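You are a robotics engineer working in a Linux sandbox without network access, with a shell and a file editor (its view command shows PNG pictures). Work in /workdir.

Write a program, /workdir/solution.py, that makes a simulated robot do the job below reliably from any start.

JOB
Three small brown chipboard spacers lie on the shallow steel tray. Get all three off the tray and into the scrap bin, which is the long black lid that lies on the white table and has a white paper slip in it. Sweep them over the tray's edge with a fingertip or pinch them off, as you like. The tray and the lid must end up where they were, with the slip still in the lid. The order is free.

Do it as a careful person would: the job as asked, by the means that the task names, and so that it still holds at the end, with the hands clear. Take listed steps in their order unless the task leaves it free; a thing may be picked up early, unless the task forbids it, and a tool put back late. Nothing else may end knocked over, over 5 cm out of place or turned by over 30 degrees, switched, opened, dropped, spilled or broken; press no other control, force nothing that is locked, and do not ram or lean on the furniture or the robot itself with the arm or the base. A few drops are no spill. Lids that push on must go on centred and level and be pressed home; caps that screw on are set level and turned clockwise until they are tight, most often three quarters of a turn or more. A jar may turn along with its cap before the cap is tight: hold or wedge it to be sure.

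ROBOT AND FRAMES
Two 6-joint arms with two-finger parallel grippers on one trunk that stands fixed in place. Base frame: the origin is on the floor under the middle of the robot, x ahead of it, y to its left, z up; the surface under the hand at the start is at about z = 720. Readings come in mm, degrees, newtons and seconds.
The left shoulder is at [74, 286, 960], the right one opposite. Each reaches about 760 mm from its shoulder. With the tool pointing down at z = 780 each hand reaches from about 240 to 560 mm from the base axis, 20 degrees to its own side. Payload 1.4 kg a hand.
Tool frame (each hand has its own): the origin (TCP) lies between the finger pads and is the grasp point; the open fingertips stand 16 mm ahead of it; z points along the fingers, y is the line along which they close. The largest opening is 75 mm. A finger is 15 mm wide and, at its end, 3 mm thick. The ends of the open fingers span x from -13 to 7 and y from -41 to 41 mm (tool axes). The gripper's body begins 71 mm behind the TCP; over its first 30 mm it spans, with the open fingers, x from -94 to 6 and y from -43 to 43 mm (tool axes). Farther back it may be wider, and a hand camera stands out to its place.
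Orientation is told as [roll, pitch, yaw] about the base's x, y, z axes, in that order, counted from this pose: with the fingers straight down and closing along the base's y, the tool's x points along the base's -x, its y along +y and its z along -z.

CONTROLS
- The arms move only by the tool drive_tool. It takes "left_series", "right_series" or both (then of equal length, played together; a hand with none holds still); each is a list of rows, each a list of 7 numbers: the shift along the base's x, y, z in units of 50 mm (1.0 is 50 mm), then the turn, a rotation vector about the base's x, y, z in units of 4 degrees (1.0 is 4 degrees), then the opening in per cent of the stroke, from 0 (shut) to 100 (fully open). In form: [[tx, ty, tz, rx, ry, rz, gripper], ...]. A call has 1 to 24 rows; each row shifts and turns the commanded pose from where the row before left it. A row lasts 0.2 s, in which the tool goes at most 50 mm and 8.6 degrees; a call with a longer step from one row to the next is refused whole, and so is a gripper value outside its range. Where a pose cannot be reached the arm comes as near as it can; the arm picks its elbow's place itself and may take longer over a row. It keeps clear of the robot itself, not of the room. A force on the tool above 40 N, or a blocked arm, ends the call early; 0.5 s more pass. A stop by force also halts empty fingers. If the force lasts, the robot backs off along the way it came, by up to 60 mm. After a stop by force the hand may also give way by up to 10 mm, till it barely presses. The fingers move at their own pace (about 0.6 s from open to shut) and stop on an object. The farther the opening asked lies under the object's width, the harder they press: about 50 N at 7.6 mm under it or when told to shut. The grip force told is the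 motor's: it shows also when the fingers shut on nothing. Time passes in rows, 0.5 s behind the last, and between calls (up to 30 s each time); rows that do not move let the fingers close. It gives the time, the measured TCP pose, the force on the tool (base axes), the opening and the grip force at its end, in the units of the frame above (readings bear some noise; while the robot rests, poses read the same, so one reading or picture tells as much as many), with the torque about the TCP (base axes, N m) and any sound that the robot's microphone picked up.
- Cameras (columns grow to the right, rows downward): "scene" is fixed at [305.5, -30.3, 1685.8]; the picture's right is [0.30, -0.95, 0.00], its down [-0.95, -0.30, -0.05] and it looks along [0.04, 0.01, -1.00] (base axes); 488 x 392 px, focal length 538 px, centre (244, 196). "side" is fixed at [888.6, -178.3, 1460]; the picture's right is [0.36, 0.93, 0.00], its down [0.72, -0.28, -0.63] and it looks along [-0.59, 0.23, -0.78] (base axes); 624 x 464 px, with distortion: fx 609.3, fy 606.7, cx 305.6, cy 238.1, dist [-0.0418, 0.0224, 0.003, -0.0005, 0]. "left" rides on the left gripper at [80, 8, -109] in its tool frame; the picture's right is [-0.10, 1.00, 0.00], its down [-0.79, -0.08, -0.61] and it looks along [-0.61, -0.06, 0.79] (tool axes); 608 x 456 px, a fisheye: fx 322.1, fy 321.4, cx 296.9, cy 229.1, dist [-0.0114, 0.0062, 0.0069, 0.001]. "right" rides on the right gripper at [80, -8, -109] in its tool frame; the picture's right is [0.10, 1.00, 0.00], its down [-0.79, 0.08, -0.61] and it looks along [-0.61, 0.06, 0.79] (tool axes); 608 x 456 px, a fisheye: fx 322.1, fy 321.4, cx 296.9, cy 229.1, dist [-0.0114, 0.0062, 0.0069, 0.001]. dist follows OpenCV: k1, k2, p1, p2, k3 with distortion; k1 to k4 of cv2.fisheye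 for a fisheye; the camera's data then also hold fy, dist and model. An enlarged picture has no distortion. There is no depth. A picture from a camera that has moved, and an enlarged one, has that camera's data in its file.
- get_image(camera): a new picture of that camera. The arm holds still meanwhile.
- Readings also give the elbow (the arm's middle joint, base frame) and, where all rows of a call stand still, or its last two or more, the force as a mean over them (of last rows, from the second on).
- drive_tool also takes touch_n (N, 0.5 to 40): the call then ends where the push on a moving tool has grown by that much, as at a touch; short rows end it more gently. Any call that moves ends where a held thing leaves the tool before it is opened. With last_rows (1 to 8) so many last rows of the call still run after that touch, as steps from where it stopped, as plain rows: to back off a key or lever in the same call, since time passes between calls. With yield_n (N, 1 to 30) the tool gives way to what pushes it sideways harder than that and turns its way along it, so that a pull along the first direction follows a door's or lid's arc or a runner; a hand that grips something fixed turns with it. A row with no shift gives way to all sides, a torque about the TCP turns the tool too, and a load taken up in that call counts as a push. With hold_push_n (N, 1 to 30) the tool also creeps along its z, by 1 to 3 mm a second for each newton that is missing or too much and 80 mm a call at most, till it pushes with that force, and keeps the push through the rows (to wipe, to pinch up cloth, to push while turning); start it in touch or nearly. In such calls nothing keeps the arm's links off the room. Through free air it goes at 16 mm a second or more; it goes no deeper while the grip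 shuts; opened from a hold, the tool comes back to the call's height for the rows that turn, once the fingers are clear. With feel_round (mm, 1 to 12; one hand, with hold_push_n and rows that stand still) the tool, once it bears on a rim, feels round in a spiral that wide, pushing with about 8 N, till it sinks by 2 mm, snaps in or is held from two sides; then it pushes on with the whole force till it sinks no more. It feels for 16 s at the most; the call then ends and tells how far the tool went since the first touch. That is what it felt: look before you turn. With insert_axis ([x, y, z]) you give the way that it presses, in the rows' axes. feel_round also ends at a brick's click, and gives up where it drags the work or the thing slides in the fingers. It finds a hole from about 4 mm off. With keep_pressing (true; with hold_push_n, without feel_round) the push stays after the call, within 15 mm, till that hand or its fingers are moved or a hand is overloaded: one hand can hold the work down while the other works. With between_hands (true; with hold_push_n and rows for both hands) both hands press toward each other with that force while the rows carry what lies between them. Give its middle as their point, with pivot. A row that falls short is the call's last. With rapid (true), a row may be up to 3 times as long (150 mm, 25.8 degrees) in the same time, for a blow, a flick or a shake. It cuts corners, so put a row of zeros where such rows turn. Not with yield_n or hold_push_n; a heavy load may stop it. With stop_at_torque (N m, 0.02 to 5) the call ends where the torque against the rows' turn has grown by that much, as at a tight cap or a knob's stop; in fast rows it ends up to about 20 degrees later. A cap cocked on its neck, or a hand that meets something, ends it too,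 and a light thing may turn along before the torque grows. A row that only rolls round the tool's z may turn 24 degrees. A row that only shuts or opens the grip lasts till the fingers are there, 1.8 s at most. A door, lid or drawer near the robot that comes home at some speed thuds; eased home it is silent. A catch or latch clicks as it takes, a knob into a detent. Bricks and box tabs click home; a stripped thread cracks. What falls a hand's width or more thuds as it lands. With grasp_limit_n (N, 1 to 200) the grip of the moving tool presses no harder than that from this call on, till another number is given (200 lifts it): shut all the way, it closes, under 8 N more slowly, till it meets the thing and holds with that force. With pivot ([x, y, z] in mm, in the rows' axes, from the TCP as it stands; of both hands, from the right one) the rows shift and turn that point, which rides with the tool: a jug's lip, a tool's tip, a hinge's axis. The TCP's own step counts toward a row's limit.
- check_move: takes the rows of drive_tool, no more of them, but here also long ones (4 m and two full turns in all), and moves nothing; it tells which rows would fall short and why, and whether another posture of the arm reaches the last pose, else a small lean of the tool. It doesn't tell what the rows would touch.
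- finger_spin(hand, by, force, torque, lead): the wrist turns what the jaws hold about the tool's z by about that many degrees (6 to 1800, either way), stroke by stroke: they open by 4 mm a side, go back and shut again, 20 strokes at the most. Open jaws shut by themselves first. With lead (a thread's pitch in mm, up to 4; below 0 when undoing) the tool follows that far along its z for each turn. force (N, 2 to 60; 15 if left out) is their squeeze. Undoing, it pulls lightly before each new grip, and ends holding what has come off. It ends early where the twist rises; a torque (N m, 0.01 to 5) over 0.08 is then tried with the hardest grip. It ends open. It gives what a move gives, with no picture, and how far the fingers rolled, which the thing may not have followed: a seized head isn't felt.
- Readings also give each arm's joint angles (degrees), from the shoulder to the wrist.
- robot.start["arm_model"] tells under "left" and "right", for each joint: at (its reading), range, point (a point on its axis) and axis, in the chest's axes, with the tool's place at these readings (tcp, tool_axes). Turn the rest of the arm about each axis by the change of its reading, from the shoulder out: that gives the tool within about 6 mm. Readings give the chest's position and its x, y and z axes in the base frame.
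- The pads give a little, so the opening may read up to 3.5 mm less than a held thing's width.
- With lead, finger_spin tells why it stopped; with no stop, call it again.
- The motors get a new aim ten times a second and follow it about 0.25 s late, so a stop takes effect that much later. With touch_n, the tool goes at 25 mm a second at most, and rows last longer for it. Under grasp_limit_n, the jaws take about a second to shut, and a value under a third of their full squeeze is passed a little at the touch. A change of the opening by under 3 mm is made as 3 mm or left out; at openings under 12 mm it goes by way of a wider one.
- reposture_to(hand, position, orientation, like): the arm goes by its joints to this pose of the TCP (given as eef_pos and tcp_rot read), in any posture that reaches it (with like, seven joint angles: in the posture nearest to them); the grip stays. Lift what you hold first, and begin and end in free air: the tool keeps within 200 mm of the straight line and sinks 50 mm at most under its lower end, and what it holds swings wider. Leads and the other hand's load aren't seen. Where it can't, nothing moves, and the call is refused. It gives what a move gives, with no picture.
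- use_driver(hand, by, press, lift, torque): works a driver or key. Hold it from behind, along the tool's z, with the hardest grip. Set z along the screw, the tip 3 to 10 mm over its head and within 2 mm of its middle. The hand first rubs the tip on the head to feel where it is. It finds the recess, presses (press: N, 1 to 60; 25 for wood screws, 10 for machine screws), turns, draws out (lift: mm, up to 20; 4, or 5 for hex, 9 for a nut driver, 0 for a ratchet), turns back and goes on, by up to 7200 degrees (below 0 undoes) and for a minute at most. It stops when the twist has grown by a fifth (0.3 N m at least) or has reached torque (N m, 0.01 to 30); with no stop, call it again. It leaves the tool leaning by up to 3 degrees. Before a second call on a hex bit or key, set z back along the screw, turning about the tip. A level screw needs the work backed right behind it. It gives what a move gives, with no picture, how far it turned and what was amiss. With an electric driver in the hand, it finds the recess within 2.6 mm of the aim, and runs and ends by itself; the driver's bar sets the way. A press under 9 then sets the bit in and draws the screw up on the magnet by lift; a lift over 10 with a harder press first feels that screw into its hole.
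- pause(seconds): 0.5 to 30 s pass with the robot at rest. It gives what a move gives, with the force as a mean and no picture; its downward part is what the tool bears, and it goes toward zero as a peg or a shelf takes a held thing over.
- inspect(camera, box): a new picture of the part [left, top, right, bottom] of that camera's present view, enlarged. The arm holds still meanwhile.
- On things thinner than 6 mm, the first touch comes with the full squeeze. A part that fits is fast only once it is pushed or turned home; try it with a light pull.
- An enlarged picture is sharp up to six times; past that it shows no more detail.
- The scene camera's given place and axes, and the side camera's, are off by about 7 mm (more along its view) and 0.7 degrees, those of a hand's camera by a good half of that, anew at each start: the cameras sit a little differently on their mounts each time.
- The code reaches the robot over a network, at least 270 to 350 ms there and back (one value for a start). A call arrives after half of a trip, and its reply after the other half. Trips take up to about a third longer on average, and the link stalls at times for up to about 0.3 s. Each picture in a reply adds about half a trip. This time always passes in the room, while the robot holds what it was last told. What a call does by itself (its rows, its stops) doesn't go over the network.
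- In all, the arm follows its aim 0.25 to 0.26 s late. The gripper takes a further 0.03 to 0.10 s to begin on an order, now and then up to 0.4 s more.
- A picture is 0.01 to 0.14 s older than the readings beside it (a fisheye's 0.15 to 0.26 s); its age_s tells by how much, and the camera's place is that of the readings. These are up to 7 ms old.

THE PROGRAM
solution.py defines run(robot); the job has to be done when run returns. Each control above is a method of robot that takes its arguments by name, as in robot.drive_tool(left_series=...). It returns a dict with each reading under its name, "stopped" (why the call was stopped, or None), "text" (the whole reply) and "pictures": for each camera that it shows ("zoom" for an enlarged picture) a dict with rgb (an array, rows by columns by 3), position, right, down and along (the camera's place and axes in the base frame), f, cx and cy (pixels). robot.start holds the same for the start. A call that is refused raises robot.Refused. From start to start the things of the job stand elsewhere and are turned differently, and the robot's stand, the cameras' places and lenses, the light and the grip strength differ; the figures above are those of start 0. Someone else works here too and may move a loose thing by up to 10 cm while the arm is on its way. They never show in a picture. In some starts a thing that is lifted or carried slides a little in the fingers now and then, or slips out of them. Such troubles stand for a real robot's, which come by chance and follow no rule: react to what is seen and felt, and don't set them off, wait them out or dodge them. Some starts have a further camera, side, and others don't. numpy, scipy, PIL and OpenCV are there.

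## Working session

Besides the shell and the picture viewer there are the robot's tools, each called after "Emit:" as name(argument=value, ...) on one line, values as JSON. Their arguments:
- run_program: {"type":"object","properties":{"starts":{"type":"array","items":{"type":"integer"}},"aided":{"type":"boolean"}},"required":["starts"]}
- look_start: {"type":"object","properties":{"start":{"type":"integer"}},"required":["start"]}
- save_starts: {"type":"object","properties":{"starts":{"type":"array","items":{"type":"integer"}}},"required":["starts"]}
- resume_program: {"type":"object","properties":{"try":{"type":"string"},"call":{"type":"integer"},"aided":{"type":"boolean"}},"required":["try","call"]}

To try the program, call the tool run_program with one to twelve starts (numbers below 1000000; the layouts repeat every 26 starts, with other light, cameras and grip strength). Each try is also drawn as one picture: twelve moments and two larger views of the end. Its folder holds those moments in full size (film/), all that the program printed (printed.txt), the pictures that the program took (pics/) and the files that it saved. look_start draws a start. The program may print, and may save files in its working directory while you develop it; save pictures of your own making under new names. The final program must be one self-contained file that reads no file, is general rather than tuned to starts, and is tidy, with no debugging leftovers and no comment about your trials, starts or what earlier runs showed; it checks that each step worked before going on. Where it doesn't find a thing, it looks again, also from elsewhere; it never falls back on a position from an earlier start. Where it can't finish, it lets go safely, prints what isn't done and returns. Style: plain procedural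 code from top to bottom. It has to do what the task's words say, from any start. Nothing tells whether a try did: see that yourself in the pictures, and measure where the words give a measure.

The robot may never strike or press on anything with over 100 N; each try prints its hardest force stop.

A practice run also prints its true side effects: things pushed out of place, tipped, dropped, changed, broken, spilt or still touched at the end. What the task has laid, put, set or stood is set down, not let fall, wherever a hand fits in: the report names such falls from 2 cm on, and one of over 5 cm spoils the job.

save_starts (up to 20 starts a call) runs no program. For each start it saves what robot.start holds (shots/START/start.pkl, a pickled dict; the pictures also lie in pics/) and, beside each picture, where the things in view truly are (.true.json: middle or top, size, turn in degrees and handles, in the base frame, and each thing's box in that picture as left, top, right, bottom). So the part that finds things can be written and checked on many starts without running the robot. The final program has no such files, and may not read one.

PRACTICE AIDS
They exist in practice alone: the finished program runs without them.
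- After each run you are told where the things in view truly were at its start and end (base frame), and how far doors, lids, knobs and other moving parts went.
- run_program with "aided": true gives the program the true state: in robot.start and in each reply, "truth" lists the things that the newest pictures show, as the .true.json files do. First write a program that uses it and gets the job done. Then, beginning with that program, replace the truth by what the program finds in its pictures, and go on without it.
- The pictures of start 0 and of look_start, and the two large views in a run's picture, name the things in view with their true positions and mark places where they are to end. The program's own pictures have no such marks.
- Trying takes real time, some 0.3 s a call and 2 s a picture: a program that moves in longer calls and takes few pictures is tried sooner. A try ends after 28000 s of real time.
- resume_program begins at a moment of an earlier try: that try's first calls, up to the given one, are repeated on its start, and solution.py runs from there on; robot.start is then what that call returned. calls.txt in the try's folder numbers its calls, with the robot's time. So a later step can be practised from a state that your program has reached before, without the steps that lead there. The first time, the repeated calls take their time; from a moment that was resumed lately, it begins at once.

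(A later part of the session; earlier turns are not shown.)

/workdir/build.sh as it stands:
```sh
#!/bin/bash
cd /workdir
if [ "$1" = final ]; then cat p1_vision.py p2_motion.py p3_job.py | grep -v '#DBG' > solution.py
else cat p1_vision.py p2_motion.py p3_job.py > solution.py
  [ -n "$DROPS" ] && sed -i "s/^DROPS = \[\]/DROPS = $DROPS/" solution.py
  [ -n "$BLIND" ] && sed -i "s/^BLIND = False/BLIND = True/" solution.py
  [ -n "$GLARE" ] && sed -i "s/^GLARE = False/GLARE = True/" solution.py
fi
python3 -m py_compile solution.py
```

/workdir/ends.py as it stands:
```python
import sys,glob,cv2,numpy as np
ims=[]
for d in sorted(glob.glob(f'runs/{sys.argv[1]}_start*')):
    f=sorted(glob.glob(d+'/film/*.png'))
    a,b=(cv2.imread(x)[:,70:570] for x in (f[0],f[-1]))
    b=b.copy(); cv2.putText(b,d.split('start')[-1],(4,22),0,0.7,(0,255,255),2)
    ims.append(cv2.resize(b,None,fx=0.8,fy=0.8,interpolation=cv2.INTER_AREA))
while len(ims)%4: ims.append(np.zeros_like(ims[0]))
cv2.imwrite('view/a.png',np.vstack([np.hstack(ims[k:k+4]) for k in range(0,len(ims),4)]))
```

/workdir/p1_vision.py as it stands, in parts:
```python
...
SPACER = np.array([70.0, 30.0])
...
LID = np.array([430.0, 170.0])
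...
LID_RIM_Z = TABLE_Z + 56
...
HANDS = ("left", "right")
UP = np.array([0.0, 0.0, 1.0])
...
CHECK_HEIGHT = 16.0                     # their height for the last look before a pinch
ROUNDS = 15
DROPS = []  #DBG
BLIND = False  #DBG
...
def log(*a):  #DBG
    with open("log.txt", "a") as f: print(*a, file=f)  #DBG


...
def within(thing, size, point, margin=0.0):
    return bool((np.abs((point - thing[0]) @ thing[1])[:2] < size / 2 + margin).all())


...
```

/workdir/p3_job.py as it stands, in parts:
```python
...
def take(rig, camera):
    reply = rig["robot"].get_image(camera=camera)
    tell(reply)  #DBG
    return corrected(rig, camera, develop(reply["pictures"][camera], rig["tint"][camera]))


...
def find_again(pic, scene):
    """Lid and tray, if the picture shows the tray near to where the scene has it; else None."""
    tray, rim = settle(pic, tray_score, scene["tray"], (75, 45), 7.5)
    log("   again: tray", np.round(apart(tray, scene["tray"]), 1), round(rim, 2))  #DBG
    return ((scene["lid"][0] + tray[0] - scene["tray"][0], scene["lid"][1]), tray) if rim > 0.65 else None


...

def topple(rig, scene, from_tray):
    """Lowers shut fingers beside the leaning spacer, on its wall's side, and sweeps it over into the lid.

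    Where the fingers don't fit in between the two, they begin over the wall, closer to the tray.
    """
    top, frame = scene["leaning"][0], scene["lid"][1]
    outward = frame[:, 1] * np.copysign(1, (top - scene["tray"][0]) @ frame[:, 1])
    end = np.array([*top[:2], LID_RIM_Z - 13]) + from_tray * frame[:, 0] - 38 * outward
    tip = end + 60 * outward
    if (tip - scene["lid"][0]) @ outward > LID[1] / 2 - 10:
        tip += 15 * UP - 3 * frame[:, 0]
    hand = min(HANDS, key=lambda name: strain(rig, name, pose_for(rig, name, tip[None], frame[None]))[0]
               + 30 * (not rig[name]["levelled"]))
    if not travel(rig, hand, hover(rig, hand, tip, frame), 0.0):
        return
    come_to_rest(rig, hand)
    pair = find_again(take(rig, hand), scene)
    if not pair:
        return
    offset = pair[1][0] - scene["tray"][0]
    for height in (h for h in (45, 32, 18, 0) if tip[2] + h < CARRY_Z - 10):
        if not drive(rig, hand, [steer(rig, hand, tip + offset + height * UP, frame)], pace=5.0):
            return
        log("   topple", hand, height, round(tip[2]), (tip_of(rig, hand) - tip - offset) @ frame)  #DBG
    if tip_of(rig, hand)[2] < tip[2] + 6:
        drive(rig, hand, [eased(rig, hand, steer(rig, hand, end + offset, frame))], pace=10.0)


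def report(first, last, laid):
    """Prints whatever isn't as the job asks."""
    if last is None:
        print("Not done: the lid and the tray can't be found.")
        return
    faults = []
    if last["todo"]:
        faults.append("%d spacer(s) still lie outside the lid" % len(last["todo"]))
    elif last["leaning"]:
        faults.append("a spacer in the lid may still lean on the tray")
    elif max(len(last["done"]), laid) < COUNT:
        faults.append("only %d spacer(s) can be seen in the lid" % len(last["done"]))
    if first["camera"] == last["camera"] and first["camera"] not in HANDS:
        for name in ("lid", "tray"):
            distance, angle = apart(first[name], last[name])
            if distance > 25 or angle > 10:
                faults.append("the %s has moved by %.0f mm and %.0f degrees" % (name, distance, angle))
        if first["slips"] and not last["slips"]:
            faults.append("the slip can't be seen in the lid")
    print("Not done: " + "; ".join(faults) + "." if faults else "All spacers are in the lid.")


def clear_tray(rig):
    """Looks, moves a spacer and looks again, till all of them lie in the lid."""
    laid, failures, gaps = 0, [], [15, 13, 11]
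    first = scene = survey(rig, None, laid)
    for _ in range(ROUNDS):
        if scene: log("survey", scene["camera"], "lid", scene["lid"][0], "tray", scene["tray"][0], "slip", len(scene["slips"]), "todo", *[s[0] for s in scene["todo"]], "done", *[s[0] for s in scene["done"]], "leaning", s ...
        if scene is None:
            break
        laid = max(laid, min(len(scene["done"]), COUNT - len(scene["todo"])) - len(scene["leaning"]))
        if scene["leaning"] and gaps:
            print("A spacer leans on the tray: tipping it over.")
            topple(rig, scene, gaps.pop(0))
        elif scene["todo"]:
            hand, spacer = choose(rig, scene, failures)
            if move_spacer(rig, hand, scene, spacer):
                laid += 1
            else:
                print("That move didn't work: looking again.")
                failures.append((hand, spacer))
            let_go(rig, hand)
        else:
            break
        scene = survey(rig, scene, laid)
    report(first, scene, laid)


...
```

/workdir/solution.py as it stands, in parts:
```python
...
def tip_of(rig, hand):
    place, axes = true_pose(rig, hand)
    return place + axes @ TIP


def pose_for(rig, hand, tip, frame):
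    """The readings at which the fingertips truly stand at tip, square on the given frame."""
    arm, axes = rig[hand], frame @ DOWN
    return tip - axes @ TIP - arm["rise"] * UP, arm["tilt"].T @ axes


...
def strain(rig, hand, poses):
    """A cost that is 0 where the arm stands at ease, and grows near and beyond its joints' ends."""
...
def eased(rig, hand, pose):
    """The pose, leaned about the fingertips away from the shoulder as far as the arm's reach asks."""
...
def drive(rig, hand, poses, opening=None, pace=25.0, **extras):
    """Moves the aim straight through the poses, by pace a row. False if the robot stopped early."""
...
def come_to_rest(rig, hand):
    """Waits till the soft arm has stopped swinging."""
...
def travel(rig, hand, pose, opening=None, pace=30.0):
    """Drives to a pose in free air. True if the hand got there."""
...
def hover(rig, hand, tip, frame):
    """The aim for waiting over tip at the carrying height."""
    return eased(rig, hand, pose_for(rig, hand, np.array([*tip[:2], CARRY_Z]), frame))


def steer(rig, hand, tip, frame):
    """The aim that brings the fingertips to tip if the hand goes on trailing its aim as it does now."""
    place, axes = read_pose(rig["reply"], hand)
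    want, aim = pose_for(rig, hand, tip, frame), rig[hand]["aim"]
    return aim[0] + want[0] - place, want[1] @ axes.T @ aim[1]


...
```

```bash
cd /workdir && grep -n "FAILED\|TRUTH\|DROPPED\|survey\|option\|grip plan\|  off\|touch\|found\|sighted\|again" runs/037_start500005/log.txt | cut -c1-200 | tail -62
```

```text
91:survey scene lid [451.8 -72.3 776. ] tray [373.9  80.3 790. ] slip 1 todo [427.2 105.4 784. ] done [445.8 -96.3 728. ] [429.8  -6.3 728. ] leaning []
92:   option left [427.2 105.4 784. ] -64 8.0
93:   option right [427.2 105.4 784. ] -64 14.7
95:   found [406.5 137.4 784.5] error [0.5 1.3 0.2]
96:   sighted [405.  137.8 784. ] off [-22.2  32.4   0. ] tilt [-1.9  3.5 -3.1] rise -5.7
97:   TRUTH dish[357,98,783]/-64 lid[435,-60,748]/26 offcut[411,124,782]/26 offcut[414,9,726]/27 offcut[428,-79,726]/25 slip[509,-93,725]/0
98:   again: tray [1.2 1.2] 0.97
99:   grip plan 21.2 0.0 [ 0. 10.  0.] 46.0
101:   off [ 3.9 -0.2  0. ] 14.7 twist [-0.4 -1.1 -0.1]
105:   touch 1.8
111:DROPPED (49, 0)
113:   TRUTH core[450,-414,729]/90 lid[435,-60,748]/26 offcut[414,9,726]/27 offcut[423,82,792]/27 offcut[428,-79,726]/25
117:survey scene lid [452.9 -73.1 776. ] tray [375.   80.9 790. ] slip 1 todo [440.9  64.6 784. ] done [444.9 -95.1 728. ] [430.9  -7.1 728. ] leaning []
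118:   option right [440.9  64.6 784. ] -64 9.3
119:   option left [440.9  64.6 784. ] -64 9.6
121:FAILED sight
123:   TRUTH core[450,-414,729]/90 lid[435,-60,748]/26 offcut[414,9,726]/27 offcut[423,82,792]/27 offcut[428,-79,726]/25
127:survey scene lid [451.2 -72.5 776. ] tray [375.   80.9 790. ] slip 1 todo [440.9  64.6 784. ] done [445.2 -96.5 728. ] [431.2  -8.5 728. ] leaning []
128:   option right [440.9  64.6 784. ] -64 9.3
129:   option left [440.9  64.6 784. ] -64 9.6
131:FAILED sight
133:   TRUTH core[450,-414,729]/90 lid[435,-60,748]/26 offcut[414,9,726]/27 offcut[423,82,792]/27 offcut[428,-79,726]/25
137:survey scene lid [452.9 -73.1 776. ] tray [375.   80.9 790. ] slip 1 todo [440.9  64.6 784. ] done [444.9 -95.1 728. ] [430.9  -7.1 728. ] leaning []
138:   option left [440.9  64.6 784. ] -64 9.7
139:   option right [440.9  64.6 784. ] 116 22.1
141:   found [421.   98.  793.8] error [ 0.1 -0.2 -0.3]
142:   sighted [421.5  98.3 784. ] off [-19.4  33.7   0. ] tilt [-1.8  3.3 -3.4] rise -15.5
143:   TRUTH dish[358,99,783]/-64 lid[435,-60,748]/26 offcut[414,9,726]/27 offcut[423,82,792]/27 offcut[428,-79,726]/25 slip[509,-93,725]/0
144:   again: tray [23.2  3.1] 0.45
145:   sighted [421.   98.  793.8] off [-19.9  33.4   9.8] tilt [-1.9  3.5 -3.1] rise -5.7
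146:   TRUTH dish[358,99,783]/-64 lid[435,-60,748]/26 offcut[414,9,726]/27 offcut[423,82,792]/27 offcut[428,-79,726]/25 slip[509,-93,725]/0
147:   again: tray [3.7 0. ] 0.51
148:FAILED sight
150:   TRUTH core[450,-414,729]/90 lid[435,-60,748]/26 offcut[414,9,726]/27 offcut[423,82,792]/27 offcut[428,-79,726]/25
154:survey scene lid [451.8 -72.3 776. ] tray [375.   80.9 790. ] slip 1 todo [440.9  64.6 784. ] done [443.8 -96.3 728. ] [431.8  -8.3 728. ] leaning []
155:   option left [440.9  64.6 784. ] -64 11.4
156:   option right [440.9  64.6 784. ] 116 23.7
158:   found [420.8  97.6 794. ] error [ 0.1 -0.3 -0.3]
159:   sighted [421.4  97.9 784. ] off [-19.5  33.3   0. ] tilt [-1.8  3.2 -3.5] rise -15.7
160:   TRUTH dish[358,99,783]/-64 lid[435,-60,748]/26 offcut[414,9,726]/27 offcut[423,82,792]/27 offcut[428,-79,726]/25 slip[509,-93,725]/0
161:   again: tray [30.3  2.5] 0.44
162:   sighted [420.8  97.6 794. ] off [-20.1  33.   10. ] tilt [-1.9  3.5 -3.1] rise -5.7
163:   TRUTH dish[358,99,783]/-64 lid[435,-60,748]/26 offcut[414,9,726]/27 offcut[423,82,792]/27 offcut[428,-79,726]/25 slip[509,-93,725]/0
164:   again: tray [3.5 1.2] 0.59
165:FAILED sight
167:   TRUTH core[450,-414,729]/90 lid[435,-60,748]/26 offcut[414,9,726]/27 offcut[423,82,792]/27 offcut[428,-79,726]/25
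171:survey scene lid [452.3 -73.3 776. ] tray [375.6  79.8 790. ] slip 1 todo [440.9  64.6 784. ] done [444.3 -95.3 728. ] [430.3  -7.3 728. ] leaning []
172:   option left [440.9  64.6 784. ] -64 10.8
173:   option right [440.9  64.6 784. ] -64 35.6
175:   found [420.8  81.9 794.6] error [-0.3  0.5 -0.3]
176:   sighted [420.6  81.8 784. ] off [-20.3  17.2   0. ] tilt [-0.4 -0.3 -2.4] rise -10.8
177:   TRUTH core[450,-414,729]/90 dish[358,99,783]/-64 lid[435,-60,748]/26 offcut[414,9,726]/27 offcut[423,82,792]/27 offcut[428,-79,726]/25 slip[509,-93,725]/0
178:   again: tray [24.8  1.2] 0.54
179:   sighted [420.8  81.9 794.6] off [-20.1  17.3  10.6] tilt [-0.1 -0.8 -2.1] rise -0.1
180:   TRUTH core[450,-414,729]/90 dish[358,99,783]/-64 lid[435,-60,748]/26 offcut[414,9,726]/27 offcut[423,82,792]/27 offcut[428,-79,726]/25 slip[509,-93,725]/0
181:   again: tray [3.9 2.5] 0.67
182:   grip plan 0.0 0.0 [0. 0. 0.] 54.0
184:   off [ 0.7 -7.2  0. ] 12.6 twist [-0.1  0.5 -0.6]
186:   off [ 0.2  0.5 -0. ] 18.2 twist [ 0.2 -0.   0. ]
190:   touch 0.4
212:   TRUTH core[450,-414,729]/90 lid[435,-60,748]/26 offcut[394,-22,729]/24/tilt4 offcut[414,9,726]/27 offcut[428,-79,726]/25
216:survey scene lid [452.3 -71.9 776. ] tray [376.1  81.4 790. ] slip 1 todo done [444.3 -95.9 728. ] [430.3  -7.9 728. ] [408.3 -35.9 728. ] leaning []
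```

```bash
cd /workdir && python3 - <<'E'
s=open('p3_job.py').read()
a=s.index('def topple('); b=s.index('def report(')
s=s[:a]+'''def topple(rig, scene, from_tray):
    """Lowers shut fingers between the leaning spacer and the lid's wall, and sweeps it over into the lid."""
    top, frame = scene["leaning"][0], scene["lid"][1]
    outward = frame[:, 1] * np.copysign(1, (top - scene["tray"][0]) @ frame[:, 1])
    tip = np.array([*top[:2], LID_RIM_Z - 13]) + from_tray * frame[:, 0] + (SPACER[1] / 2 + 6) * outward
    hand = min(HANDS, key=lambda name: strain(rig, name, pose_for(rig, name, tip[None], frame[None]))[0]
               + 30 * (not rig[name]["levelled"]))
    if not travel(rig, hand, hover(rig, hand, tip, frame), 0.0):
        return
    come_to_rest(rig, hand)
    pair = find_again(take(rig, hand), scene)
    if not pair:
        return
    tip += pair[1][0] - scene["tray"][0]
    for height in (45, 32, 18, 0):
        if not drive(rig, hand, [steer(rig, hand, tip + height * UP, frame)], pace=5.0):
            return
        log("   topple", hand, height, (tip_of(rig, hand) - tip) @ frame)  #DBG
    off = tip_of(rig, hand) - tip
    if off[2] < 6 and off @ outward < 4:
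        drive(rig, hand, [eased(rig, hand, steer(rig, hand, tip - 55 * outward, frame))], pace=10.0)


'''+s[b:]
s=s.replace("[15, 13, 11]","[15, 12]")
s=s.replace('''        if scene["leaning"] and gaps:
''','''        if gaps and any(within(scene["lid"], LID, top, -SWEEP_ROOM) for top in scene["leaning"]):
''')
open('p3_job.py','w').write(s)
s=open('p1_vision.py').read()
s=s.replace('''ROUNDS = 15
''','''SWEEP_ROOM = 31.0                       # from a leaning spacer's middle to the lid's edge, for fingers to fit in
ROUNDS = 15
''')
open('p1_vision.py','w').write(s)
E
DROPS="[(48,0)]" ./build.sh && grep -n "^DROPS" solution.py; grep -l "75[0-9]\.0\], turned\|76[0-9]\.0\], turned" runs/0[12]*/*.txt runs/030*/*.txt 2>/dev/null | head; ls runs/030_start500017
```

```text
42:DROPS = [(48,0)]  #DBG
calls.txt
film
film.png
pics
printed.txt
solution.py
```

Emit:
run_program(starts=[500001,500003,500007,500008,500010,500014,500017,500020,500022,500025], aided=true)

```text
start 500001: the program ran to its end; ended at 143 s after 83 calls; force stops 0; side effects: none; picture: runs/038_start500001/film.png
truly, at the start (base frame, mm): chipboard offcut middle [267.0, 136.0, 782.0], turned 21.0 degrees; long black lid middle [386.0, -5.0, 748.0], turned 21.0 degrees; chipboard offcut middle [323.0, 158.0, 782.0], turned 21.0 degrees; chipboard offcut middle [378.0, 180.0, 782.0], turned 21.0 degrees; steel glue dish middle [323.0, 158.0, 783.0], turned -69.0 degrees; white paper slip middle [456.0, -45.0, 725.0], its own corners [[449.0, -96.0, 724.0], [496.0, -78.0, 724.0], [463.0, 6.0, 724.0], [416.0, -12.0, 724.0]], 100% lying open; empty tape core middle [312.0, -320.0, 729.0], turned 90.0 degrees
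truly, at the end (base frame, mm): chipboard offcut middle [378.0, -14.0, 726.0], turned 21.0 degrees; long black lid middle [386.0, -5.0, 748.0], turned 21.0 degrees; chipboard offcut middle [362.0, 65.0, 726.0], turned 21.0 degrees; chipboard offcut middle [402.0, -98.0, 726.0], turned 21.0 degrees; empty tape core middle [312.0, -320.0, 729.0], turned 90.0 degrees; steel glue dish middle [323.0, 159.0, 783.0], turned -69.0 degrees
That move didn't work: looking again.
All spacers are in the lid.

start 500003: the program ran to its end; ended at 146 s after 83 calls; force stops 0; side effects: none; picture: runs/038_start500003/film.png
truly, at the start (base frame, mm): chipboard offcut middle [280.0, -52.0, 782.0], turned 102.0 degrees; long black lid middle [439.0, 43.0, 748.0], turned 102.0 degrees; chipboard offcut middle [268.0, 7.0, 782.0], turned 102.0 degrees; chipboard offcut middle [256.0, 66.0, 782.0], turned 102.0 degrees; steel glue dish middle [268.0, 7.0, 783.0], turned 12.0 degrees; white paper slip middle [490.0, 105.0, 725.0], its own corners [[539.0, 90.0, 724.0], [529.0, 139.0, 724.0], [441.0, 121.0, 724.0], [451.0, 72.0, 724.0]], 100% lying open; empty tape core middle [450.0, -215.0, 729.0], turned 90.0 degrees
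truly, at the end (base frame, mm): chipboard offcut middle [449.0, 34.0, 726.0], turned 102.0 degrees; long black lid middle [439.0, 43.0, 748.0], turned 102.0 degrees; chipboard offcut middle [319.0, 7.0, 726.0], turned 103.0 degrees; chipboard offcut middle [372.0, 15.0, 729.0], turned 102.0 degrees
That move didn't work: looking again.
All spacers are in the lid.

start 500007: the program ran to its end; ended at 199 s after 113 calls; force stops 0; side effects: none; picture: runs/038_start500007/film.png
truly, at the start (base frame, mm): chipboard offcut middle [356.0, 263.0, 782.0], turned 3.0 degrees; long black lid middle [425.0, 92.0, 748.0], turned 3.0 degrees; chipboard offcut middle [416.0, 266.0, 782.0], turned 3.0 degrees; chipboard offcut middle [475.0, 270.0, 782.0], turned 3.0 degrees; steel glue dish middle [416.0, 267.0, 783.0], turned -87.0 degrees; white paper slip middle [479.0, 32.0, 725.0], its own corners [[457.0, -14.0, 724.0], [506.0, -11.0, 724.0], [502.0, 79.0, 724.0], [452.0, 76.0, 724.0]], 100% lying open; empty tape core middle [355.0, -320.0, 729.0], turned 90.0 degrees
truly, at the end (base frame, mm): chipboard offcut middle [416.0, 63.0, 726.0], turned 1.0 degrees; long black lid middle [425.0, 92.0, 748.0], turned 3.0 degrees; chipboard offcut middle [401.0, 207.0, 726.0], turned 88.0 degrees; chipboard offcut middle [434.0, 148.0, 726.0], turned 3.0 degrees; empty tape core middle [355.0, -320.0, 729.0], turned 90.0 degrees; steel glue dish middle [414.0, 269.0, 783.0], turned -86.0 degrees
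That move didn't work: looking again.
A spacer leans on the tray: tipping it over.
A spacer leans on the tray: tipping it over.
All spacers are in the lid.

start 500008: the program ran to its end; ended at 158 s after 84 calls; force stops 0; side effects: none; picture: runs/038_start500008/film.png
truly, at the start (base frame, mm): chipboard offcut middle [563.0, -202.0, 782.0], turned -158.0 degrees; long black lid middle [441.0, -63.0, 748.0], turned -158.0 degrees; chipboard offcut middle [507.0, -225.0, 782.0], turned -158.0 degrees; chipboard offcut middle [452.0, -247.0, 782.0], turned -158.0 degrees; white paper slip middle [370.0, -24.0, 725.0], its own corners [[376.0, 27.0, 724.0], [330.0, 8.0, 724.0], [364.0, -75.0, 724.0], [410.0, -57.0, 724.0]], 100% lying open; steel glue dish middle [507.0, -225.0, 783.0], turned 112.0 degrees; empty tape core middle [500.0, -385.0, 729.0], turned 90.0 degrees
truly, at the end (base frame, mm): chipboard offcut middle [449.0, -62.0, 726.0], turned -157.0 degrees; long black lid middle [441.0, -63.0, 748.0], turned -158.0 degrees; chipboard offcut middle [469.0, -137.0, 726.0], turned -158.0 degrees; chipboard offcut middle [422.0, 16.0, 726.0], turned -158.0 degrees; empty tape core middle [500.0, -385.0, 729.0], turned 90.0 degrees; steel glue dish middle [509.0, -225.0, 783.0], turned 112.0 degrees
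That move didn't work: looking again.
All spacers are in the lid.

start 500010: the program ran to its end; ended at 175 s after 92 calls; force stops 0; side effects: none; picture: runs/038_start500010/film.png
truly, at the start (base frame, mm): chipboard offcut middle [407.0, 59.0, 782.0], turned -20.0 degrees; long black lid middle [403.0, -126.0, 748.0], turned -20.0 degrees; chipboard offcut middle [463.0, 38.0, 782.0], turned -20.0 degrees; chipboard offcut middle [520.0, 18.0, 782.0], turned -20.0 degrees; white paper slip middle [429.0, -202.0, 725.0], its own corners [[390.0, -236.0, 724.0], [437.0, -253.0, 724.0], [468.0, -168.0, 724.0], [421.0, -151.0, 724.0]], 100% lying open; steel glue dish middle [463.0, 38.0, 783.0], turned -110.0 degrees; empty tape core middle [450.0, -413.0, 729.0], turned 90.0 degrees
truly, at the end (base frame, mm): chipboard offcut middle [396.0, -64.0, 726.0], turned -20.0 degrees; long black lid middle [403.0, -126.0, 748.0], turned -20.0 degrees; chipboard offcut middle [478.0, -44.0, 726.0], turned -86.0 degrees; chipboard offcut middle [372.0, -157.0, 726.0], turned -20.0 degrees; empty tape core middle [450.0, -413.0, 729.0], turned 90.0 degrees; white paper slip middle [429.0, -202.0, 725.0], its own corners [[390.0, -236.0, 724.0], [437.0, -253.0, 724.0], [468.0, -168.0, 724.0], [421.0, -151.0, 724.0]], 100% lying open
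That move didn't work: looking again.
A spacer leans on the tray: tipping it over.
All spacers are in the lid.

start 500014: the program ran to its end; ended at 174 s after 101 calls; force stops 0; side effects: none; picture: runs/038_start500014/film.png
truly, at the start (base frame, mm): chipboard offcut middle [328.0, 311.0, 782.0], turned 8.0 degrees; long black lid middle [412.0, 147.0, 748.0], turned 8.0 degrees; chipboard offcut middle [387.0, 320.0, 782.0], turned 8.0 degrees; chipboard offcut middle [446.0, 329.0, 782.0], turned 8.0 degrees; steel glue dish middle [387.0, 320.0, 783.0], turned -82.0 degrees; white paper slip middle [471.0, 92.0, 725.0], its own corners [[453.0, 44.0, 724.0], [502.0, 51.0, 724.0], [489.0, 140.0, 724.0], [440.0, 133.0, 724.0]], 100% lying open; empty tape core middle [450.0, -169.0, 729.0], turned 90.0 degrees
truly, at the end (base frame, mm): chipboard offcut middle [411.0, 186.0, 726.0], turned 9.0 degrees; long black lid middle [412.0, 147.0, 748.0], turned 8.0 degrees; chipboard offcut middle [368.0, 253.0, 726.0], turned 39.0 degrees; chipboard offcut middle [406.0, 100.0, 726.0], turned 8.0 degrees; steel glue dish middle [388.0, 322.0, 783.0], turned -82.0 degrees
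That move didn't work: looking again.
A spacer leans on the tray: tipping it over.
All spacers are in the lid.

start 500017: the program ran to its end; ended at 205 s after 113 calls; force stops 0; side effects: none; picture: runs/038_start500017/film.png
truly, at the start (base frame, mm): chipboard offcut middle [429.0, -87.0, 782.0], turned 107.0 degrees; long black lid middle [578.0, 22.0, 748.0], turned 107.0 degrees; chipboard offcut middle [411.0, -29.0, 782.0], turned 107.0 degrees; chipboard offcut middle [393.0, 28.0, 782.0], turned 107.0 degrees; steel glue dish middle [411.0, -29.0, 783.0], turned 17.0 degrees; empty tape core middle [450.0, -277.0, 729.0], turned 90.0 degrees; white paper slip middle [623.0, 89.0, 725.0], its own corners [[673.0, 78.0, 724.0], [659.0, 126.0, 724.0], [573.0, 100.0, 724.0], [587.0, 52.0, 724.0]], 100% lying open
truly, at the end (base frame, mm): chipboard offcut middle [601.0, 0.0, 726.0], turned 87.0 degrees; long black lid middle [578.0, 22.0, 748.0], turned 107.0 degrees; chipboard offcut middle [503.0, 27.0, 726.0], turned 107.0 degrees; chipboard offcut middle [502.0, -29.0, 726.0], turned 107.0 degrees; empty tape core middle [450.0, -277.0, 729.0], turned 90.0 degrees
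That move didn't work: looking again.
All spacers are in the lid.

start 500020: the program ran to its end; ended at 137 s after 75 calls; force stops 0; side effects: none; picture: runs/038_start500020/film.png
truly, at the start (base frame, mm): chipboard offcut middle [323.0, 84.0, 782.0], turned 78.0 degrees; long black lid middle [507.0, 105.0, 748.0], turned 78.0 degrees; chipboard offcut middle [336.0, 143.0, 782.0], turned 78.0 degrees; chipboard offcut middle [349.0, 202.0, 782.0], turned 78.0 degrees; steel glue dish middle [336.0, 143.0, 783.0], turned -12.0 degrees; empty tape core middle [487.0, -220.0, 729.0], turned 90.0 degrees; white paper slip middle [579.0, 141.0, 725.0], its own corners [[618.0, 107.0, 724.0], [628.0, 156.0, 724.0], [540.0, 175.0, 724.0], [530.0, 127.0, 724.0]], 100% lying open
truly, at the end (base frame, mm): chipboard offcut middle [498.0, 127.0, 729.0], turned 77.0 degrees; long black lid middle [507.0, 105.0, 748.0], turned 78.0 degrees; chipboard offcut middle [426.0, 117.0, 726.0], turned 78.0 degrees; chipboard offcut middle [502.0, 86.0, 726.0], turned 77.0 degrees; steel glue dish middle [334.0, 143.0, 783.0], turned -12.0 degrees
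That move didn't work: looking again.
A spacer has slipped out of the fingers.
That move didn't work: looking again.
All spacers are in the lid.

start 500022: the program ran to its end; ended at 203 s after 119 calls; force stops 0; side effects: none; picture: runs/038_start500022/film.png
truly, at the start (base frame, mm): chipboard offcut middle [384.0, -156.0, 782.0], turned 131.0 degrees; long black lid middle [478.0, 3.0, 748.0], turned 131.0 degrees; chipboard offcut middle [345.0, -111.0, 782.0], turned 131.0 degrees; chipboard offcut middle [306.0, -65.0, 782.0], turned 131.0 degrees; steel glue dish middle [345.0, -111.0, 783.0], turned 41.0 degrees; white paper slip middle [492.0, 82.0, 725.0], its own corners [[543.0, 93.0, 724.0], [510.0, 130.0, 724.0], [442.0, 72.0, 724.0], [475.0, 34.0, 724.0]], 100% lying open; empty tape core middle [450.0, -416.0, 729.0], turned 90.0 degrees
truly, at the end (base frame, mm): chipboard offcut middle [437.0, -69.0, 726.0], turned 131.0 degrees; long black lid middle [478.0, 3.0, 748.0], turned 131.0 degrees; chipboard offcut middle [491.0, 2.0, 726.0], turned 128.0 degrees; chipboard offcut middle [416.0, -33.0, 726.0], turned 130.0 degrees; empty tape core middle [450.0, -416.0, 729.0], turned 90.0 degrees; steel glue dish middle [345.0, -115.0, 783.0], turned 40.0 degrees
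That move didn't work: looking again.
All spacers are in the lid.

start 500025: the program ran to its end; ended at 173 s after 98 calls; force stops 0; side effects: none; picture: runs/038_start500025/film.png
truly, at the start (base frame, mm): chipboard offcut middle [467.0, -115.0, 782.0], turned -165.0 degrees; long black lid middle [363.0, 38.0, 748.0], turned -165.0 degrees; chipboard offcut middle [409.0, -131.0, 782.0], turned -165.0 degrees; chipboard offcut middle [351.0, -146.0, 782.0], turned -165.0 degrees; steel glue dish middle [409.0, -131.0, 783.0], turned 105.0 degrees; empty tape core middle [315.0, -270.0, 729.0], turned 90.0 degrees; white paper slip middle [298.0, 85.0, 725.0], its own corners [[310.0, 135.0, 724.0], [262.0, 122.0, 724.0], [285.0, 35.0, 724.0], [334.0, 48.0, 724.0]], 100% lying open
truly, at the end (base frame, mm): chipboard offcut middle [358.0, -46.0, 726.0], turned -164.0 degrees; long black lid middle [363.0, 38.0, 748.0], turned -165.0 degrees; chipboard offcut middle [436.0, -54.0, 726.0], turned -73.0 degrees; chipboard offcut middle [400.0, -9.0, 726.0], turned -165.0 degrees; empty tape core middle [315.0, -270.0, 729.0], turned 90.0 degrees; steel glue dish middle [410.0, -132.0, 783.0], turned 105.0 degrees
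That move didn't work: looking again.
A spacer leans on the tray: tipping it over.
All spacers are in the lid.
```

```bash
cd /workdir && ./build.sh final && grep -c DBG solution.py; awk 'length>120' solution.py | wc -l; wc -l solution.py; grep -n "log(\|open(\|truth\|DROPS\|BLIND\|GLARE\|LEAN_SCORE" solution.py; python3 -m pyflakes solution.py 2>&1 | head; python3 - <<'E'
import ast,re
src=open('/workdir/solution.py').read()
t=ast.parse(src)
names=[n.name for n in t.body if isinstance(n,ast.FunctionDef)]
for n in t.body:
    if isinstance(n,ast.Assign):
        names+= [x.id for x in ast.walk(n) if isinstance(x,ast.Name) and isinstance(x.ctx,ast.Store)]
print([n for n in names if len(re.findall(r'\b'+n+r'\b',src))<2])
for f in ast.walk(t):
    if isinstance(f,ast.FunctionDef):
        st={x.id for x in ast.walk(f) if isinstance(x,ast.Name) and isinstance(x.ctx,ast.Store)}|{a.arg for a in f.args.args}
        ld={x.id for x in ast.walk(f) if isinstance(x,ast.Name) and isinstance(x.ctx,ast.Load)}
        u=st-ld-{'_'}
        if u: print(f.name,u)
print(re.findall(r'\n{4,}',src), [m.start() for m in re.finditer(r'[^\n]\n(def |# ----)',src)])
E
sed -n 28,48p solution.py; sed -n '/^# -* looking/,/^def take/p' solution.py; sed -n '/^def topple/,$p' solution.py
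```

```text
0
0
1020 solution.py
147:                light=np.log(np.clip(grey / max(np.percentile(grey, 92), 1), 0.1, 1.3)))
204:        sides = [np.log(pixels(pic, "colour", (uv + sign * across).reshape(len(uv), -1, 2)) + 15) for sign in (1, -1)]
python3.13: No module named pyflakes
['run']
[] []
WORK_CORNER, WORK_SIZE = np.array([120.0, -640.0]), np.array([760.0, 1280.0])

HANDS = ("left", "right")
UP = np.array([0.0, 0.0, 1.0])
ORIGIN = np.zeros(3), np.eye(3)
DOWN = np.diag([-1.0, 1.0, -1.0])       # the tool's axes when it stands square on a frame
TIP = np.array([0.0, 0.0, 16.0])        # between the fingertips, in the tool's axes
STROKE = 75.0
RELEASE = 42.0                          # opening that lets a spacer go
SQUEEZE_N = 16.0
CARRY_Z = TRAY_RIM_Z + 32               # the fingertips' height over the work
CHECK_HEIGHT = 16.0                     # their height for the last look before a pinch
SWEEP_ROOM = 31.0                       # from a leaning spacer's middle to the lid's edge, for fingers to fit in
ROUNDS = 15


# ---------------------------------------------------------------- geometry

def turn(rotvec):
    return Rotation.from_rotvec(np.asarray(rotvec, float), degrees=True).as_matrix()

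# ---------------------------------------------------------------- looking

def corrected(rig, camera, pic):
    """The picture, with a hand camera's pose put right for its mount and for the arm's known error."""
    if camera not in HANDS:
        return pic
    place, arm = read_pose(rig["reply"], camera)[0], rig[camera]
    lever = pic["position"] + arm["mount"] @ camera_axes(pic) - place
    return dict(pic, position=place + arm["rise"] * UP + arm["tilt"] @ lever,
                **{name: arm["tilt"] @ pic[name] for name in ("right", "down", "along")})


def take(rig, camera):
def topple(rig, scene, from_tray):
    """Lowers shut fingers between the leaning spacer and the lid's wall, and sweeps it over into the lid."""
    top, frame = scene["leaning"][0], scene["lid"][1]
    outward = frame[:, 1] * np.copysign(1, (top - scene["tray"][0]) @ frame[:, 1])
    tip = np.array([*top[:2], LID_RIM_Z - 13]) + from_tray * frame[:, 0] + (SPACER[1] / 2 + 6) * outward
    hand = min(HANDS, key=lambda name: strain(rig, name, pose_for(rig, name, tip[None], frame[None]))[0]
               + 30 * (not rig[name]["levelled"]))
    if not travel(rig, hand, hover(rig, hand, tip, frame), 0.0):
        return
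    come_to_rest(rig, hand)
    pair = find_again(take(rig, hand), scene)
    if not pair:
        return
    tip += pair[1][0] - scene["tray"][0]
    for height in (45, 32, 18, 0):
        if not drive(rig, hand, [steer(rig, hand, tip + height * UP, frame)], pace=5.0):
            return
    off = tip_of(rig, hand) - tip
    if off[2] < 6 and off @ outward < 4:
        drive(rig, hand, [eased(rig, hand, steer(rig, hand, tip - 55 * outward, frame))], pace=10.0)


def report(first, last, laid):
    """Prints whatever isn't as the job asks."""
    if last is None:
        print("Not done: the lid and the tray can't be found.")
        return
    faults = []
    if last["todo"]:
        faults.append("%d spacer(s) still lie outside the lid" % len(last["todo"]))
    elif last["leaning"]:
        faults.append("a spacer in the lid may still lean on the tray")
    elif max(len(last["done"]), laid) < COUNT:
        faults.append("only %d spacer(s) can be seen in the lid" % len(last["done"]))
    if first["camera"] == last["camera"] and first["camera"] not in HANDS:
        for name in ("lid", "tray"):
            distance, angle = apart(first[name], last[name])
            if distance > 25 or angle > 10:
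                faults.append("the %s has moved by %.0f mm and %.0f degrees" % (name, distance, angle))
        if first["slips"] and not last["slips"]:
            faults.append("the slip can't be seen in the lid")
    print("Not done: " + "; ".join(faults) + "." if faults else "All spacers are in the lid.")


def clear_tray(rig):
    """Looks, moves a spacer and looks again, till all of them lie in the lid."""
    laid, failures, gaps = 0, [], [15, 12]
    first = scene = survey(rig, None, laid)
    for _ in range(ROUNDS):
        if scene is None:
            break
        laid = max(laid, min(len(scene["done"]), COUNT - len(scene["todo"])) - len(scene["leaning"]))
        if gaps and any(within(scene["lid"], LID, top, -SWEEP_ROOM) for top in scene["leaning"]):
            print("A spacer leans on the tray: tipping it over.")
            topple(rig, scene, gaps.pop(0))
        elif scene["todo"]:
            hand, spacer = choose(rig, scene, failures)
            if move_spacer(rig, hand, scene, spacer):
                laid += 1
            else:
                print("That move didn't work: looking again.")
                failures.append((hand, spacer))
            let_go(rig, hand)
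        else:
            break
        scene = survey(rig, scene, laid)
    report(first, scene, laid)


def run(robot):
    rig = make_rig(robot)
    try:
        clear_tray(rig)
    except robot.Refused as refusal:
        print("Not done: the spacers may not all be in the lid, for a call was refused:", refusal)
        for hand in HANDS:
            rig[hand]["aim"] = read_pose(rig["reply"], hand)
            let_go(rig, hand)
            park(rig, hand)
```

Emit:
run_program(starts=[800001,800002,800003,800004,800005,800006,800007,800008,800009,800010,800011,800012])

```text
start 800001: the program ran to its end; ended at 161 s after 94 calls; force stops 0; side effects: none; picture: runs/039_start800001/film.png
truly, at the start (base frame, mm): chipboard offcut middle [398.0, -56.0, 782.0], turned 168.0 degrees; long black lid middle [377.0, 127.0, 748.0], turned 168.0 degrees; chipboard offcut middle [340.0, -44.0, 782.0], turned 168.0 degrees; chipboard offcut middle [281.0, -31.0, 782.0], turned 168.0 degrees; steel glue dish middle [340.0, -44.0, 783.0], turned 78.0 degrees; white paper slip middle [341.0, 199.0, 725.0], its own corners [[375.0, 238.0, 724.0], [326.0, 248.0, 724.0], [307.0, 160.0, 724.0], [355.0, 150.0, 724.0]], 100% lying open; empty tape core middle [501.0, -220.0, 729.0], turned 90.0 degrees
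truly, at the end (base frame, mm): chipboard offcut middle [382.0, 43.0, 726.0], turned 168.0 degrees; long black lid middle [377.0, 127.0, 748.0], turned 168.0 degrees; chipboard offcut middle [335.0, 55.0, 726.0], turned 168.0 degrees; chipboard offcut middle [392.0, 148.0, 726.0], turned 167.0 degrees; white paper slip middle [341.0, 199.0, 725.0], its own corners [[375.0, 238.0, 724.0], [326.0, 248.0, 724.0], [307.0, 160.0, 724.0], [356.0, 150.0, 724.0]], 100% lying open
All spacers are in the lid.

start 800002: the program ran to its end; ended at 161 s after 96 calls; force stops 0; side effects: none; picture: runs/039_start800002/film.png
truly, at the start (base frame, mm): chipboard offcut middle [328.0, 311.0, 782.0], turned 8.0 degrees; long black lid middle [412.0, 147.0, 748.0], turned 8.0 degrees; chipboard offcut middle [387.0, 320.0, 782.0], turned 8.0 degrees; chipboard offcut middle [446.0, 329.0, 782.0], turned 8.0 degrees; steel glue dish middle [387.0, 320.0, 783.0], turned -82.0 degrees; white paper slip middle [471.0, 92.0, 725.0], its own corners [[453.0, 44.0, 724.0], [502.0, 51.0, 724.0], [489.0, 140.0, 724.0], [440.0, 133.0, 724.0]], 100% lying open; empty tape core middle [450.0, -169.0, 729.0], turned 90.0 degrees
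truly, at the end (base frame, mm): chipboard offcut middle [400.0, 54.0, 726.0], turned 8.0 degrees; long black lid middle [412.0, 147.0, 748.0], turned 8.0 degrees; chipboard offcut middle [389.0, 220.0, 726.0], turned 7.0 degrees; chipboard offcut middle [399.0, 139.0, 726.0], turned 7.0 degrees; steel glue dish middle [388.0, 321.0, 783.0], turned -82.0 degrees
All spacers are in the lid.

start 800003: the program ran to its end; ended at 173 s after 99 calls; force stops 0; side effects: none; picture: runs/039_start800003/film.png
truly, at the start (base frame, mm): chipboard offcut middle [339.0, -95.0, 782.0], turned 116.0 degrees; long black lid middle [470.0, 36.0, 748.0], turned 116.0 degrees; chipboard offcut middle [313.0, -41.0, 782.0], turned 116.0 degrees; chipboard offcut middle [287.0, 13.0, 782.0], turned 116.0 degrees; steel glue dish middle [313.0, -41.0, 783.0], turned 26.0 degrees; empty tape core middle [450.0, -338.0, 729.0], turned 90.0 degrees; white paper slip middle [504.0, 109.0, 725.0], its own corners [[555.0, 106.0, 724.0], [533.0, 151.0, 724.0], [453.0, 112.0, 724.0], [474.0, 67.0, 724.0]], 100% lying open
truly, at the end (base frame, mm): chipboard offcut middle [412.0, -12.0, 726.0], turned 116.0 degrees; long black lid middle [470.0, 36.0, 748.0], turned 116.0 degrees; chipboard offcut middle [406.0, 31.0, 726.0], turned 114.0 degrees; chipboard offcut middle [491.0, 43.0, 726.0], turned 116.0 degrees; empty tape core middle [450.0, -338.0, 729.0], turned 90.0 degrees
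All spacers are in the lid.

start 800004: the program ran to its end; ended at 169 s after 99 calls; force stops 0; side effects: none; picture: runs/039_start800004/film.png
truly, at the start (base frame, mm): chipboard offcut middle [493.0, -87.0, 782.0], turned -176.0 degrees; long black lid middle [419.0, 83.0, 748.0], turned -175.0 degrees; chipboard offcut middle [433.0, -91.0, 782.0], turned -176.0 degrees; chipboard offcut middle [373.0, -96.0, 782.0], turned -176.0 degrees; steel glue dish middle [433.0, -91.0, 783.0], turned 95.0 degrees; empty tape core middle [349.0, -220.0, 729.0], turned 90.0 degrees; white paper slip middle [364.0, 141.0, 725.0], its own corners [[385.0, 188.0, 724.0], [335.0, 184.0, 724.0], [342.0, 95.0, 724.0], [392.0, 98.0, 724.0]], 100% lying open
truly, at the end (base frame, mm): chipboard offcut middle [432.0, 98.0, 726.0], turned -175.0 degrees; long black lid middle [419.0, 83.0, 748.0], turned -175.0 degrees; chipboard offcut middle [405.0, 1.0, 726.0], turned -175.0 degrees; chipboard offcut middle [448.0, 12.0, 726.0], turned -175.0 degrees; empty tape core middle [349.0, -220.0, 729.0], turned 90.0 degrees
All spacers are in the lid.

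start 800005: the program ran to its end; ended at 165 s after 93 calls; force stops 0; side effects: none; picture: runs/039_start800005/film.png
truly, at the start (base frame, mm): chipboard offcut middle [429.0, -87.0, 782.0], turned 107.0 degrees; long black lid middle [578.0, 22.0, 748.0], turned 107.0 degrees; chipboard offcut middle [411.0, -29.0, 782.0], turned 107.0 degrees; chipboard offcut middle [393.0, 28.0, 782.0], turned 107.0 degrees; steel glue dish middle [411.0, -29.0, 783.0], turned 17.0 degrees; white paper slip middle [623.0, 89.0, 725.0], its own corners [[673.0, 79.0, 724.0], [658.0, 126.0, 724.0], [572.0, 100.0, 724.0], [587.0, 52.0, 724.0]], 100% lying open; empty tape core middle [450.0, -277.0, 729.0], turned 90.0 degrees
truly, at the end (base frame, mm): chipboard offcut middle [522.0, -22.0, 726.0], turned 108.0 degrees; long black lid middle [578.0, 22.0, 748.0], turned 107.0 degrees; chipboard offcut middle [496.0, 23.0, 726.0], turned 106.0 degrees; chipboard offcut middle [488.0, 20.0, 731.0], turned 107.0 degrees; empty tape core middle [450.0, -277.0, 729.0], turned 90.0 degrees
A spacer has slipped out of the fingers.
That move didn't work: looking again.
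All spacers are in the lid.

start 800006: the program ran to its end; ended at 161 s after 90 calls; force stops 0; side effects: none; picture: runs/039_start800006/film.png
truly, at the start (base frame, mm): chipboard offcut middle [320.0, -101.0, 782.0], turned 115.0 degrees; long black lid middle [452.0, 28.0, 748.0], turned 115.0 degrees; chipboard offcut middle [294.0, -47.0, 782.0], turned 115.0 degrees; chipboard offcut middle [269.0, 7.0, 782.0], turned 115.0 degrees; empty tape core middle [322.0, -270.0, 729.0], turned 90.0 degrees; steel glue dish middle [294.0, -47.0, 783.0], turned 25.0 degrees; white paper slip middle [487.0, 101.0, 725.0], its own corners [[538.0, 98.0, 724.0], [516.0, 143.0, 724.0], [435.0, 104.0, 724.0], [457.0, 59.0, 724.0]], 100% lying open
truly, at the end (base frame, mm): chipboard offcut middle [386.0, -26.0, 726.0], turned 115.0 degrees; long black lid middle [452.0, 28.0, 748.0], turned 116.0 degrees; chipboard offcut middle [377.0, 19.0, 726.0], turned 112.0 degrees; chipboard offcut middle [465.0, 21.0, 726.0], turned 115.0 degrees; empty tape core middle [322.0, -270.0, 729.0], turned 90.0 degrees
All spacers are in the lid.

start 800007: the program ran to its end; ended at 151 s after 87 calls; force stops 0; side effects: none; picture: runs/039_start800007/film.png
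truly, at the start (base frame, mm): chipboard offcut middle [505.0, 383.0, 782.0], turned -46.0 degrees; long black lid middle [422.0, 218.0, 748.0], turned -46.0 degrees; chipboard offcut middle [547.0, 340.0, 782.0], turned -46.0 degrees; chipboard offcut middle [589.0, 297.0, 782.0], turned -46.0 degrees; white paper slip middle [413.0, 138.0, 725.0], its own corners [[363.0, 124.0, 724.0], [398.0, 89.0, 724.0], [462.0, 152.0, 724.0], [428.0, 187.0, 724.0]], 100% lying open; steel glue dish middle [547.0, 340.0, 783.0], turned -136.0 degrees; empty tape core middle [450.0, -167.0, 729.0], turned 90.0 degrees
truly, at the end (base frame, mm): chipboard offcut middle [378.0, 196.0, 726.0], turned -45.0 degrees; long black lid middle [422.0, 218.0, 748.0], turned -46.0 degrees; chipboard offcut middle [436.0, 252.0, 726.0], turned -45.0 degrees; chipboard offcut middle [318.0, 140.0, 726.0], turned -46.0 degrees; steel glue dish middle [551.0, 339.0, 783.0], turned -136.0 degrees
All spacers are in the lid.

start 800008: the program ran to its end; ended at 154 s after 91 calls; force stops 0; side effects: none; picture: runs/039_start800008/film.png
truly, at the start (base frame, mm): chipboard offcut middle [323.0, 84.0, 782.0], turned 78.0 degrees; long black lid middle [507.0, 105.0, 748.0], turned 78.0 degrees; chipboard offcut middle [336.0, 143.0, 782.0], turned 78.0 degrees; chipboard offcut middle [349.0, 202.0, 782.0], turned 78.0 degrees; steel glue dish middle [336.0, 143.0, 783.0], turned -12.0 degrees; empty tape core middle [487.0, -220.0, 729.0], turned 90.0 degrees; white paper slip middle [579.0, 141.0, 725.0], its own corners [[618.0, 107.0, 724.0], [628.0, 156.0, 724.0], [540.0, 175.0, 724.0], [530.0, 127.0, 724.0]], 100% lying open
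truly, at the end (base frame, mm): chipboard offcut middle [428.0, 102.0, 726.0], turned 78.0 degrees; long black lid middle [507.0, 105.0, 748.0], turned 78.0 degrees; chipboard offcut middle [437.0, 145.0, 726.0], turned 80.0 degrees; chipboard offcut middle [510.0, 85.0, 726.0], turned 78.0 degrees; steel glue dish middle [335.0, 144.0, 783.0], turned -12.0 degrees
All spacers are in the lid.

start 800009: the program ran to its end; ended at 162 s after 96 calls; force stops 0; side effects: none; picture: runs/039_start800009/film.png
truly, at the start (base frame, mm): chipboard offcut middle [265.0, 61.0, 782.0], turned 86.0 degrees; long black lid middle [443.0, 109.0, 748.0], turned 86.0 degrees; chipboard offcut middle [269.0, 120.0, 782.0], turned 86.0 degrees; chipboard offcut middle [272.0, 180.0, 782.0], turned 86.0 degrees; steel glue dish middle [269.0, 120.0, 783.0], turned -4.0 degrees; white paper slip middle [509.0, 156.0, 725.0], its own corners [[552.0, 128.0, 724.0], [555.0, 178.0, 724.0], [465.0, 184.0, 724.0], [462.0, 134.0, 724.0]], 100% lying open; empty tape core middle [304.0, -270.0, 729.0], turned 90.0 degrees
truly, at the end (base frame, mm): chipboard offcut middle [446.0, 99.0, 726.0], turned 87.0 degrees; long black lid middle [443.0, 109.0, 748.0], turned 86.0 degrees; chipboard offcut middle [365.0, 127.0, 726.0], turned 87.0 degrees; chipboard offcut middle [528.0, 83.0, 726.0], turned 87.0 degrees; empty tape core middle [304.0, -270.0, 729.0], turned 90.0 degrees; steel glue dish middle [267.0, 120.0, 783.0], turned -3.0 degrees
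All spacers are in the lid.

start 800010: the program ran to its end; ended at 167 s after 97 calls; force stops 0; side effects: none; picture: runs/039_start800010/film.png
truly, at the start (base frame, mm): chipboard offcut middle [384.0, -156.0, 782.0], turned 131.0 degrees; long black lid middle [478.0, 3.0, 748.0], turned 131.0 degrees; chipboard offcut middle [345.0, -111.0, 782.0], turned 131.0 degrees; chipboard offcut middle [306.0, -65.0, 782.0], turned 131.0 degrees; steel glue dish middle [345.0, -111.0, 783.0], turned 41.0 degrees; empty tape core middle [450.0, -416.0, 729.0], turned 90.0 degrees; white paper slip middle [492.0, 82.0, 725.0], its own corners [[543.0, 93.0, 724.0], [510.0, 130.0, 724.0], [442.0, 72.0, 724.0], [475.0, 34.0, 724.0]], 100% lying open
truly, at the end (base frame, mm): chipboard offcut middle [430.0, -71.0, 726.0], turned 130.0 degrees; long black lid middle [478.0, 3.0, 748.0], turned 131.0 degrees; chipboard offcut middle [415.0, -24.0, 726.0], turned 130.0 degrees; chipboard offcut middle [498.0, 10.0, 726.0], turned 130.0 degrees; empty tape core middle [450.0, -416.0, 729.0], turned 90.0 degrees; steel glue dish middle [344.0, -112.0, 783.0], turned 40.0 degrees
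All spacers are in the lid.

start 800011: the program ran to its end; ended at 165 s after 95 calls; force stops 0; side effects: none; picture: runs/039_start800011/film.png
truly, at the start (base frame, mm): chipboard offcut middle [460.0, -183.0, 782.0], turned -176.0 degrees; long black lid middle [387.0, -13.0, 748.0], turned -176.0 degrees; chipboard offcut middle [400.0, -187.0, 782.0], turned -176.0 degrees; chipboard offcut middle [340.0, -192.0, 782.0], turned -176.0 degrees; steel glue dish middle [400.0, -187.0, 783.0], turned 94.0 degrees; white paper slip middle [332.0, 46.0, 725.0], its own corners [[353.0, 92.0, 724.0], [303.0, 89.0, 724.0], [310.0, -1.0, 724.0], [360.0, 3.0, 724.0]], 100% lying open; empty tape core middle [500.0, -369.0, 729.0], turned 90.0 degrees
truly, at the end (base frame, mm): chipboard offcut middle [357.0, 81.0, 726.0], turned -176.0 degrees; long black lid middle [387.0, -13.0, 748.0], turned -176.0 degrees; chipboard offcut middle [376.0, -95.0, 726.0], turned -176.0 degrees; chipboard offcut middle [395.0, -4.0, 726.0], turned -176.0 degrees; steel glue dish middle [405.0, -188.0, 783.0], turned 94.0 degrees; empty tape core middle [500.0, -369.0, 729.0], turned 90.0 degrees
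All spacers are in the lid.

start 800012: the program ran to its end; ended at 153 s after 92 calls; force stops 0; side effects: none; picture: runs/039_start800012/film.png
truly, at the start (base frame, mm): chipboard offcut middle [267.0, -280.0, 782.0], turned 97.0 degrees; long black lid middle [433.0, -198.0, 748.0], turned 97.0 degrees; chipboard offcut middle [260.0, -221.0, 782.0], turned 97.0 degrees; chipboard offcut middle [252.0, -161.0, 782.0], turned 97.0 degrees; steel glue dish middle [260.0, -221.0, 783.0], turned 7.0 degrees; empty tape core middle [450.0, -453.0, 729.0], turned 90.0 degrees; white paper slip middle [488.0, -140.0, 725.0], its own corners [[536.0, -159.0, 724.0], [530.0, -109.0, 724.0], [441.0, -121.0, 724.0], [447.0, -170.0, 724.0]], 100% lying open
truly, at the end (base frame, mm): chipboard offcut middle [521.0, -198.0, 726.0], turned 97.0 degrees; long black lid middle [433.0, -198.0, 748.0], turned 97.0 degrees; chipboard offcut middle [347.0, -219.0, 726.0], turned 97.0 degrees; chipboard offcut middle [430.0, -207.0, 726.0], turned 97.0 degrees; steel glue dish middle [257.0, -222.0, 783.0], turned 7.0 degrees; empty tape core middle [450.0, -453.0, 729.0], turned 90.0 degrees
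All spacers are in the lid.
```

```bash
cd /workdir && python3 ends.py 039
```

```text
(no output)
```

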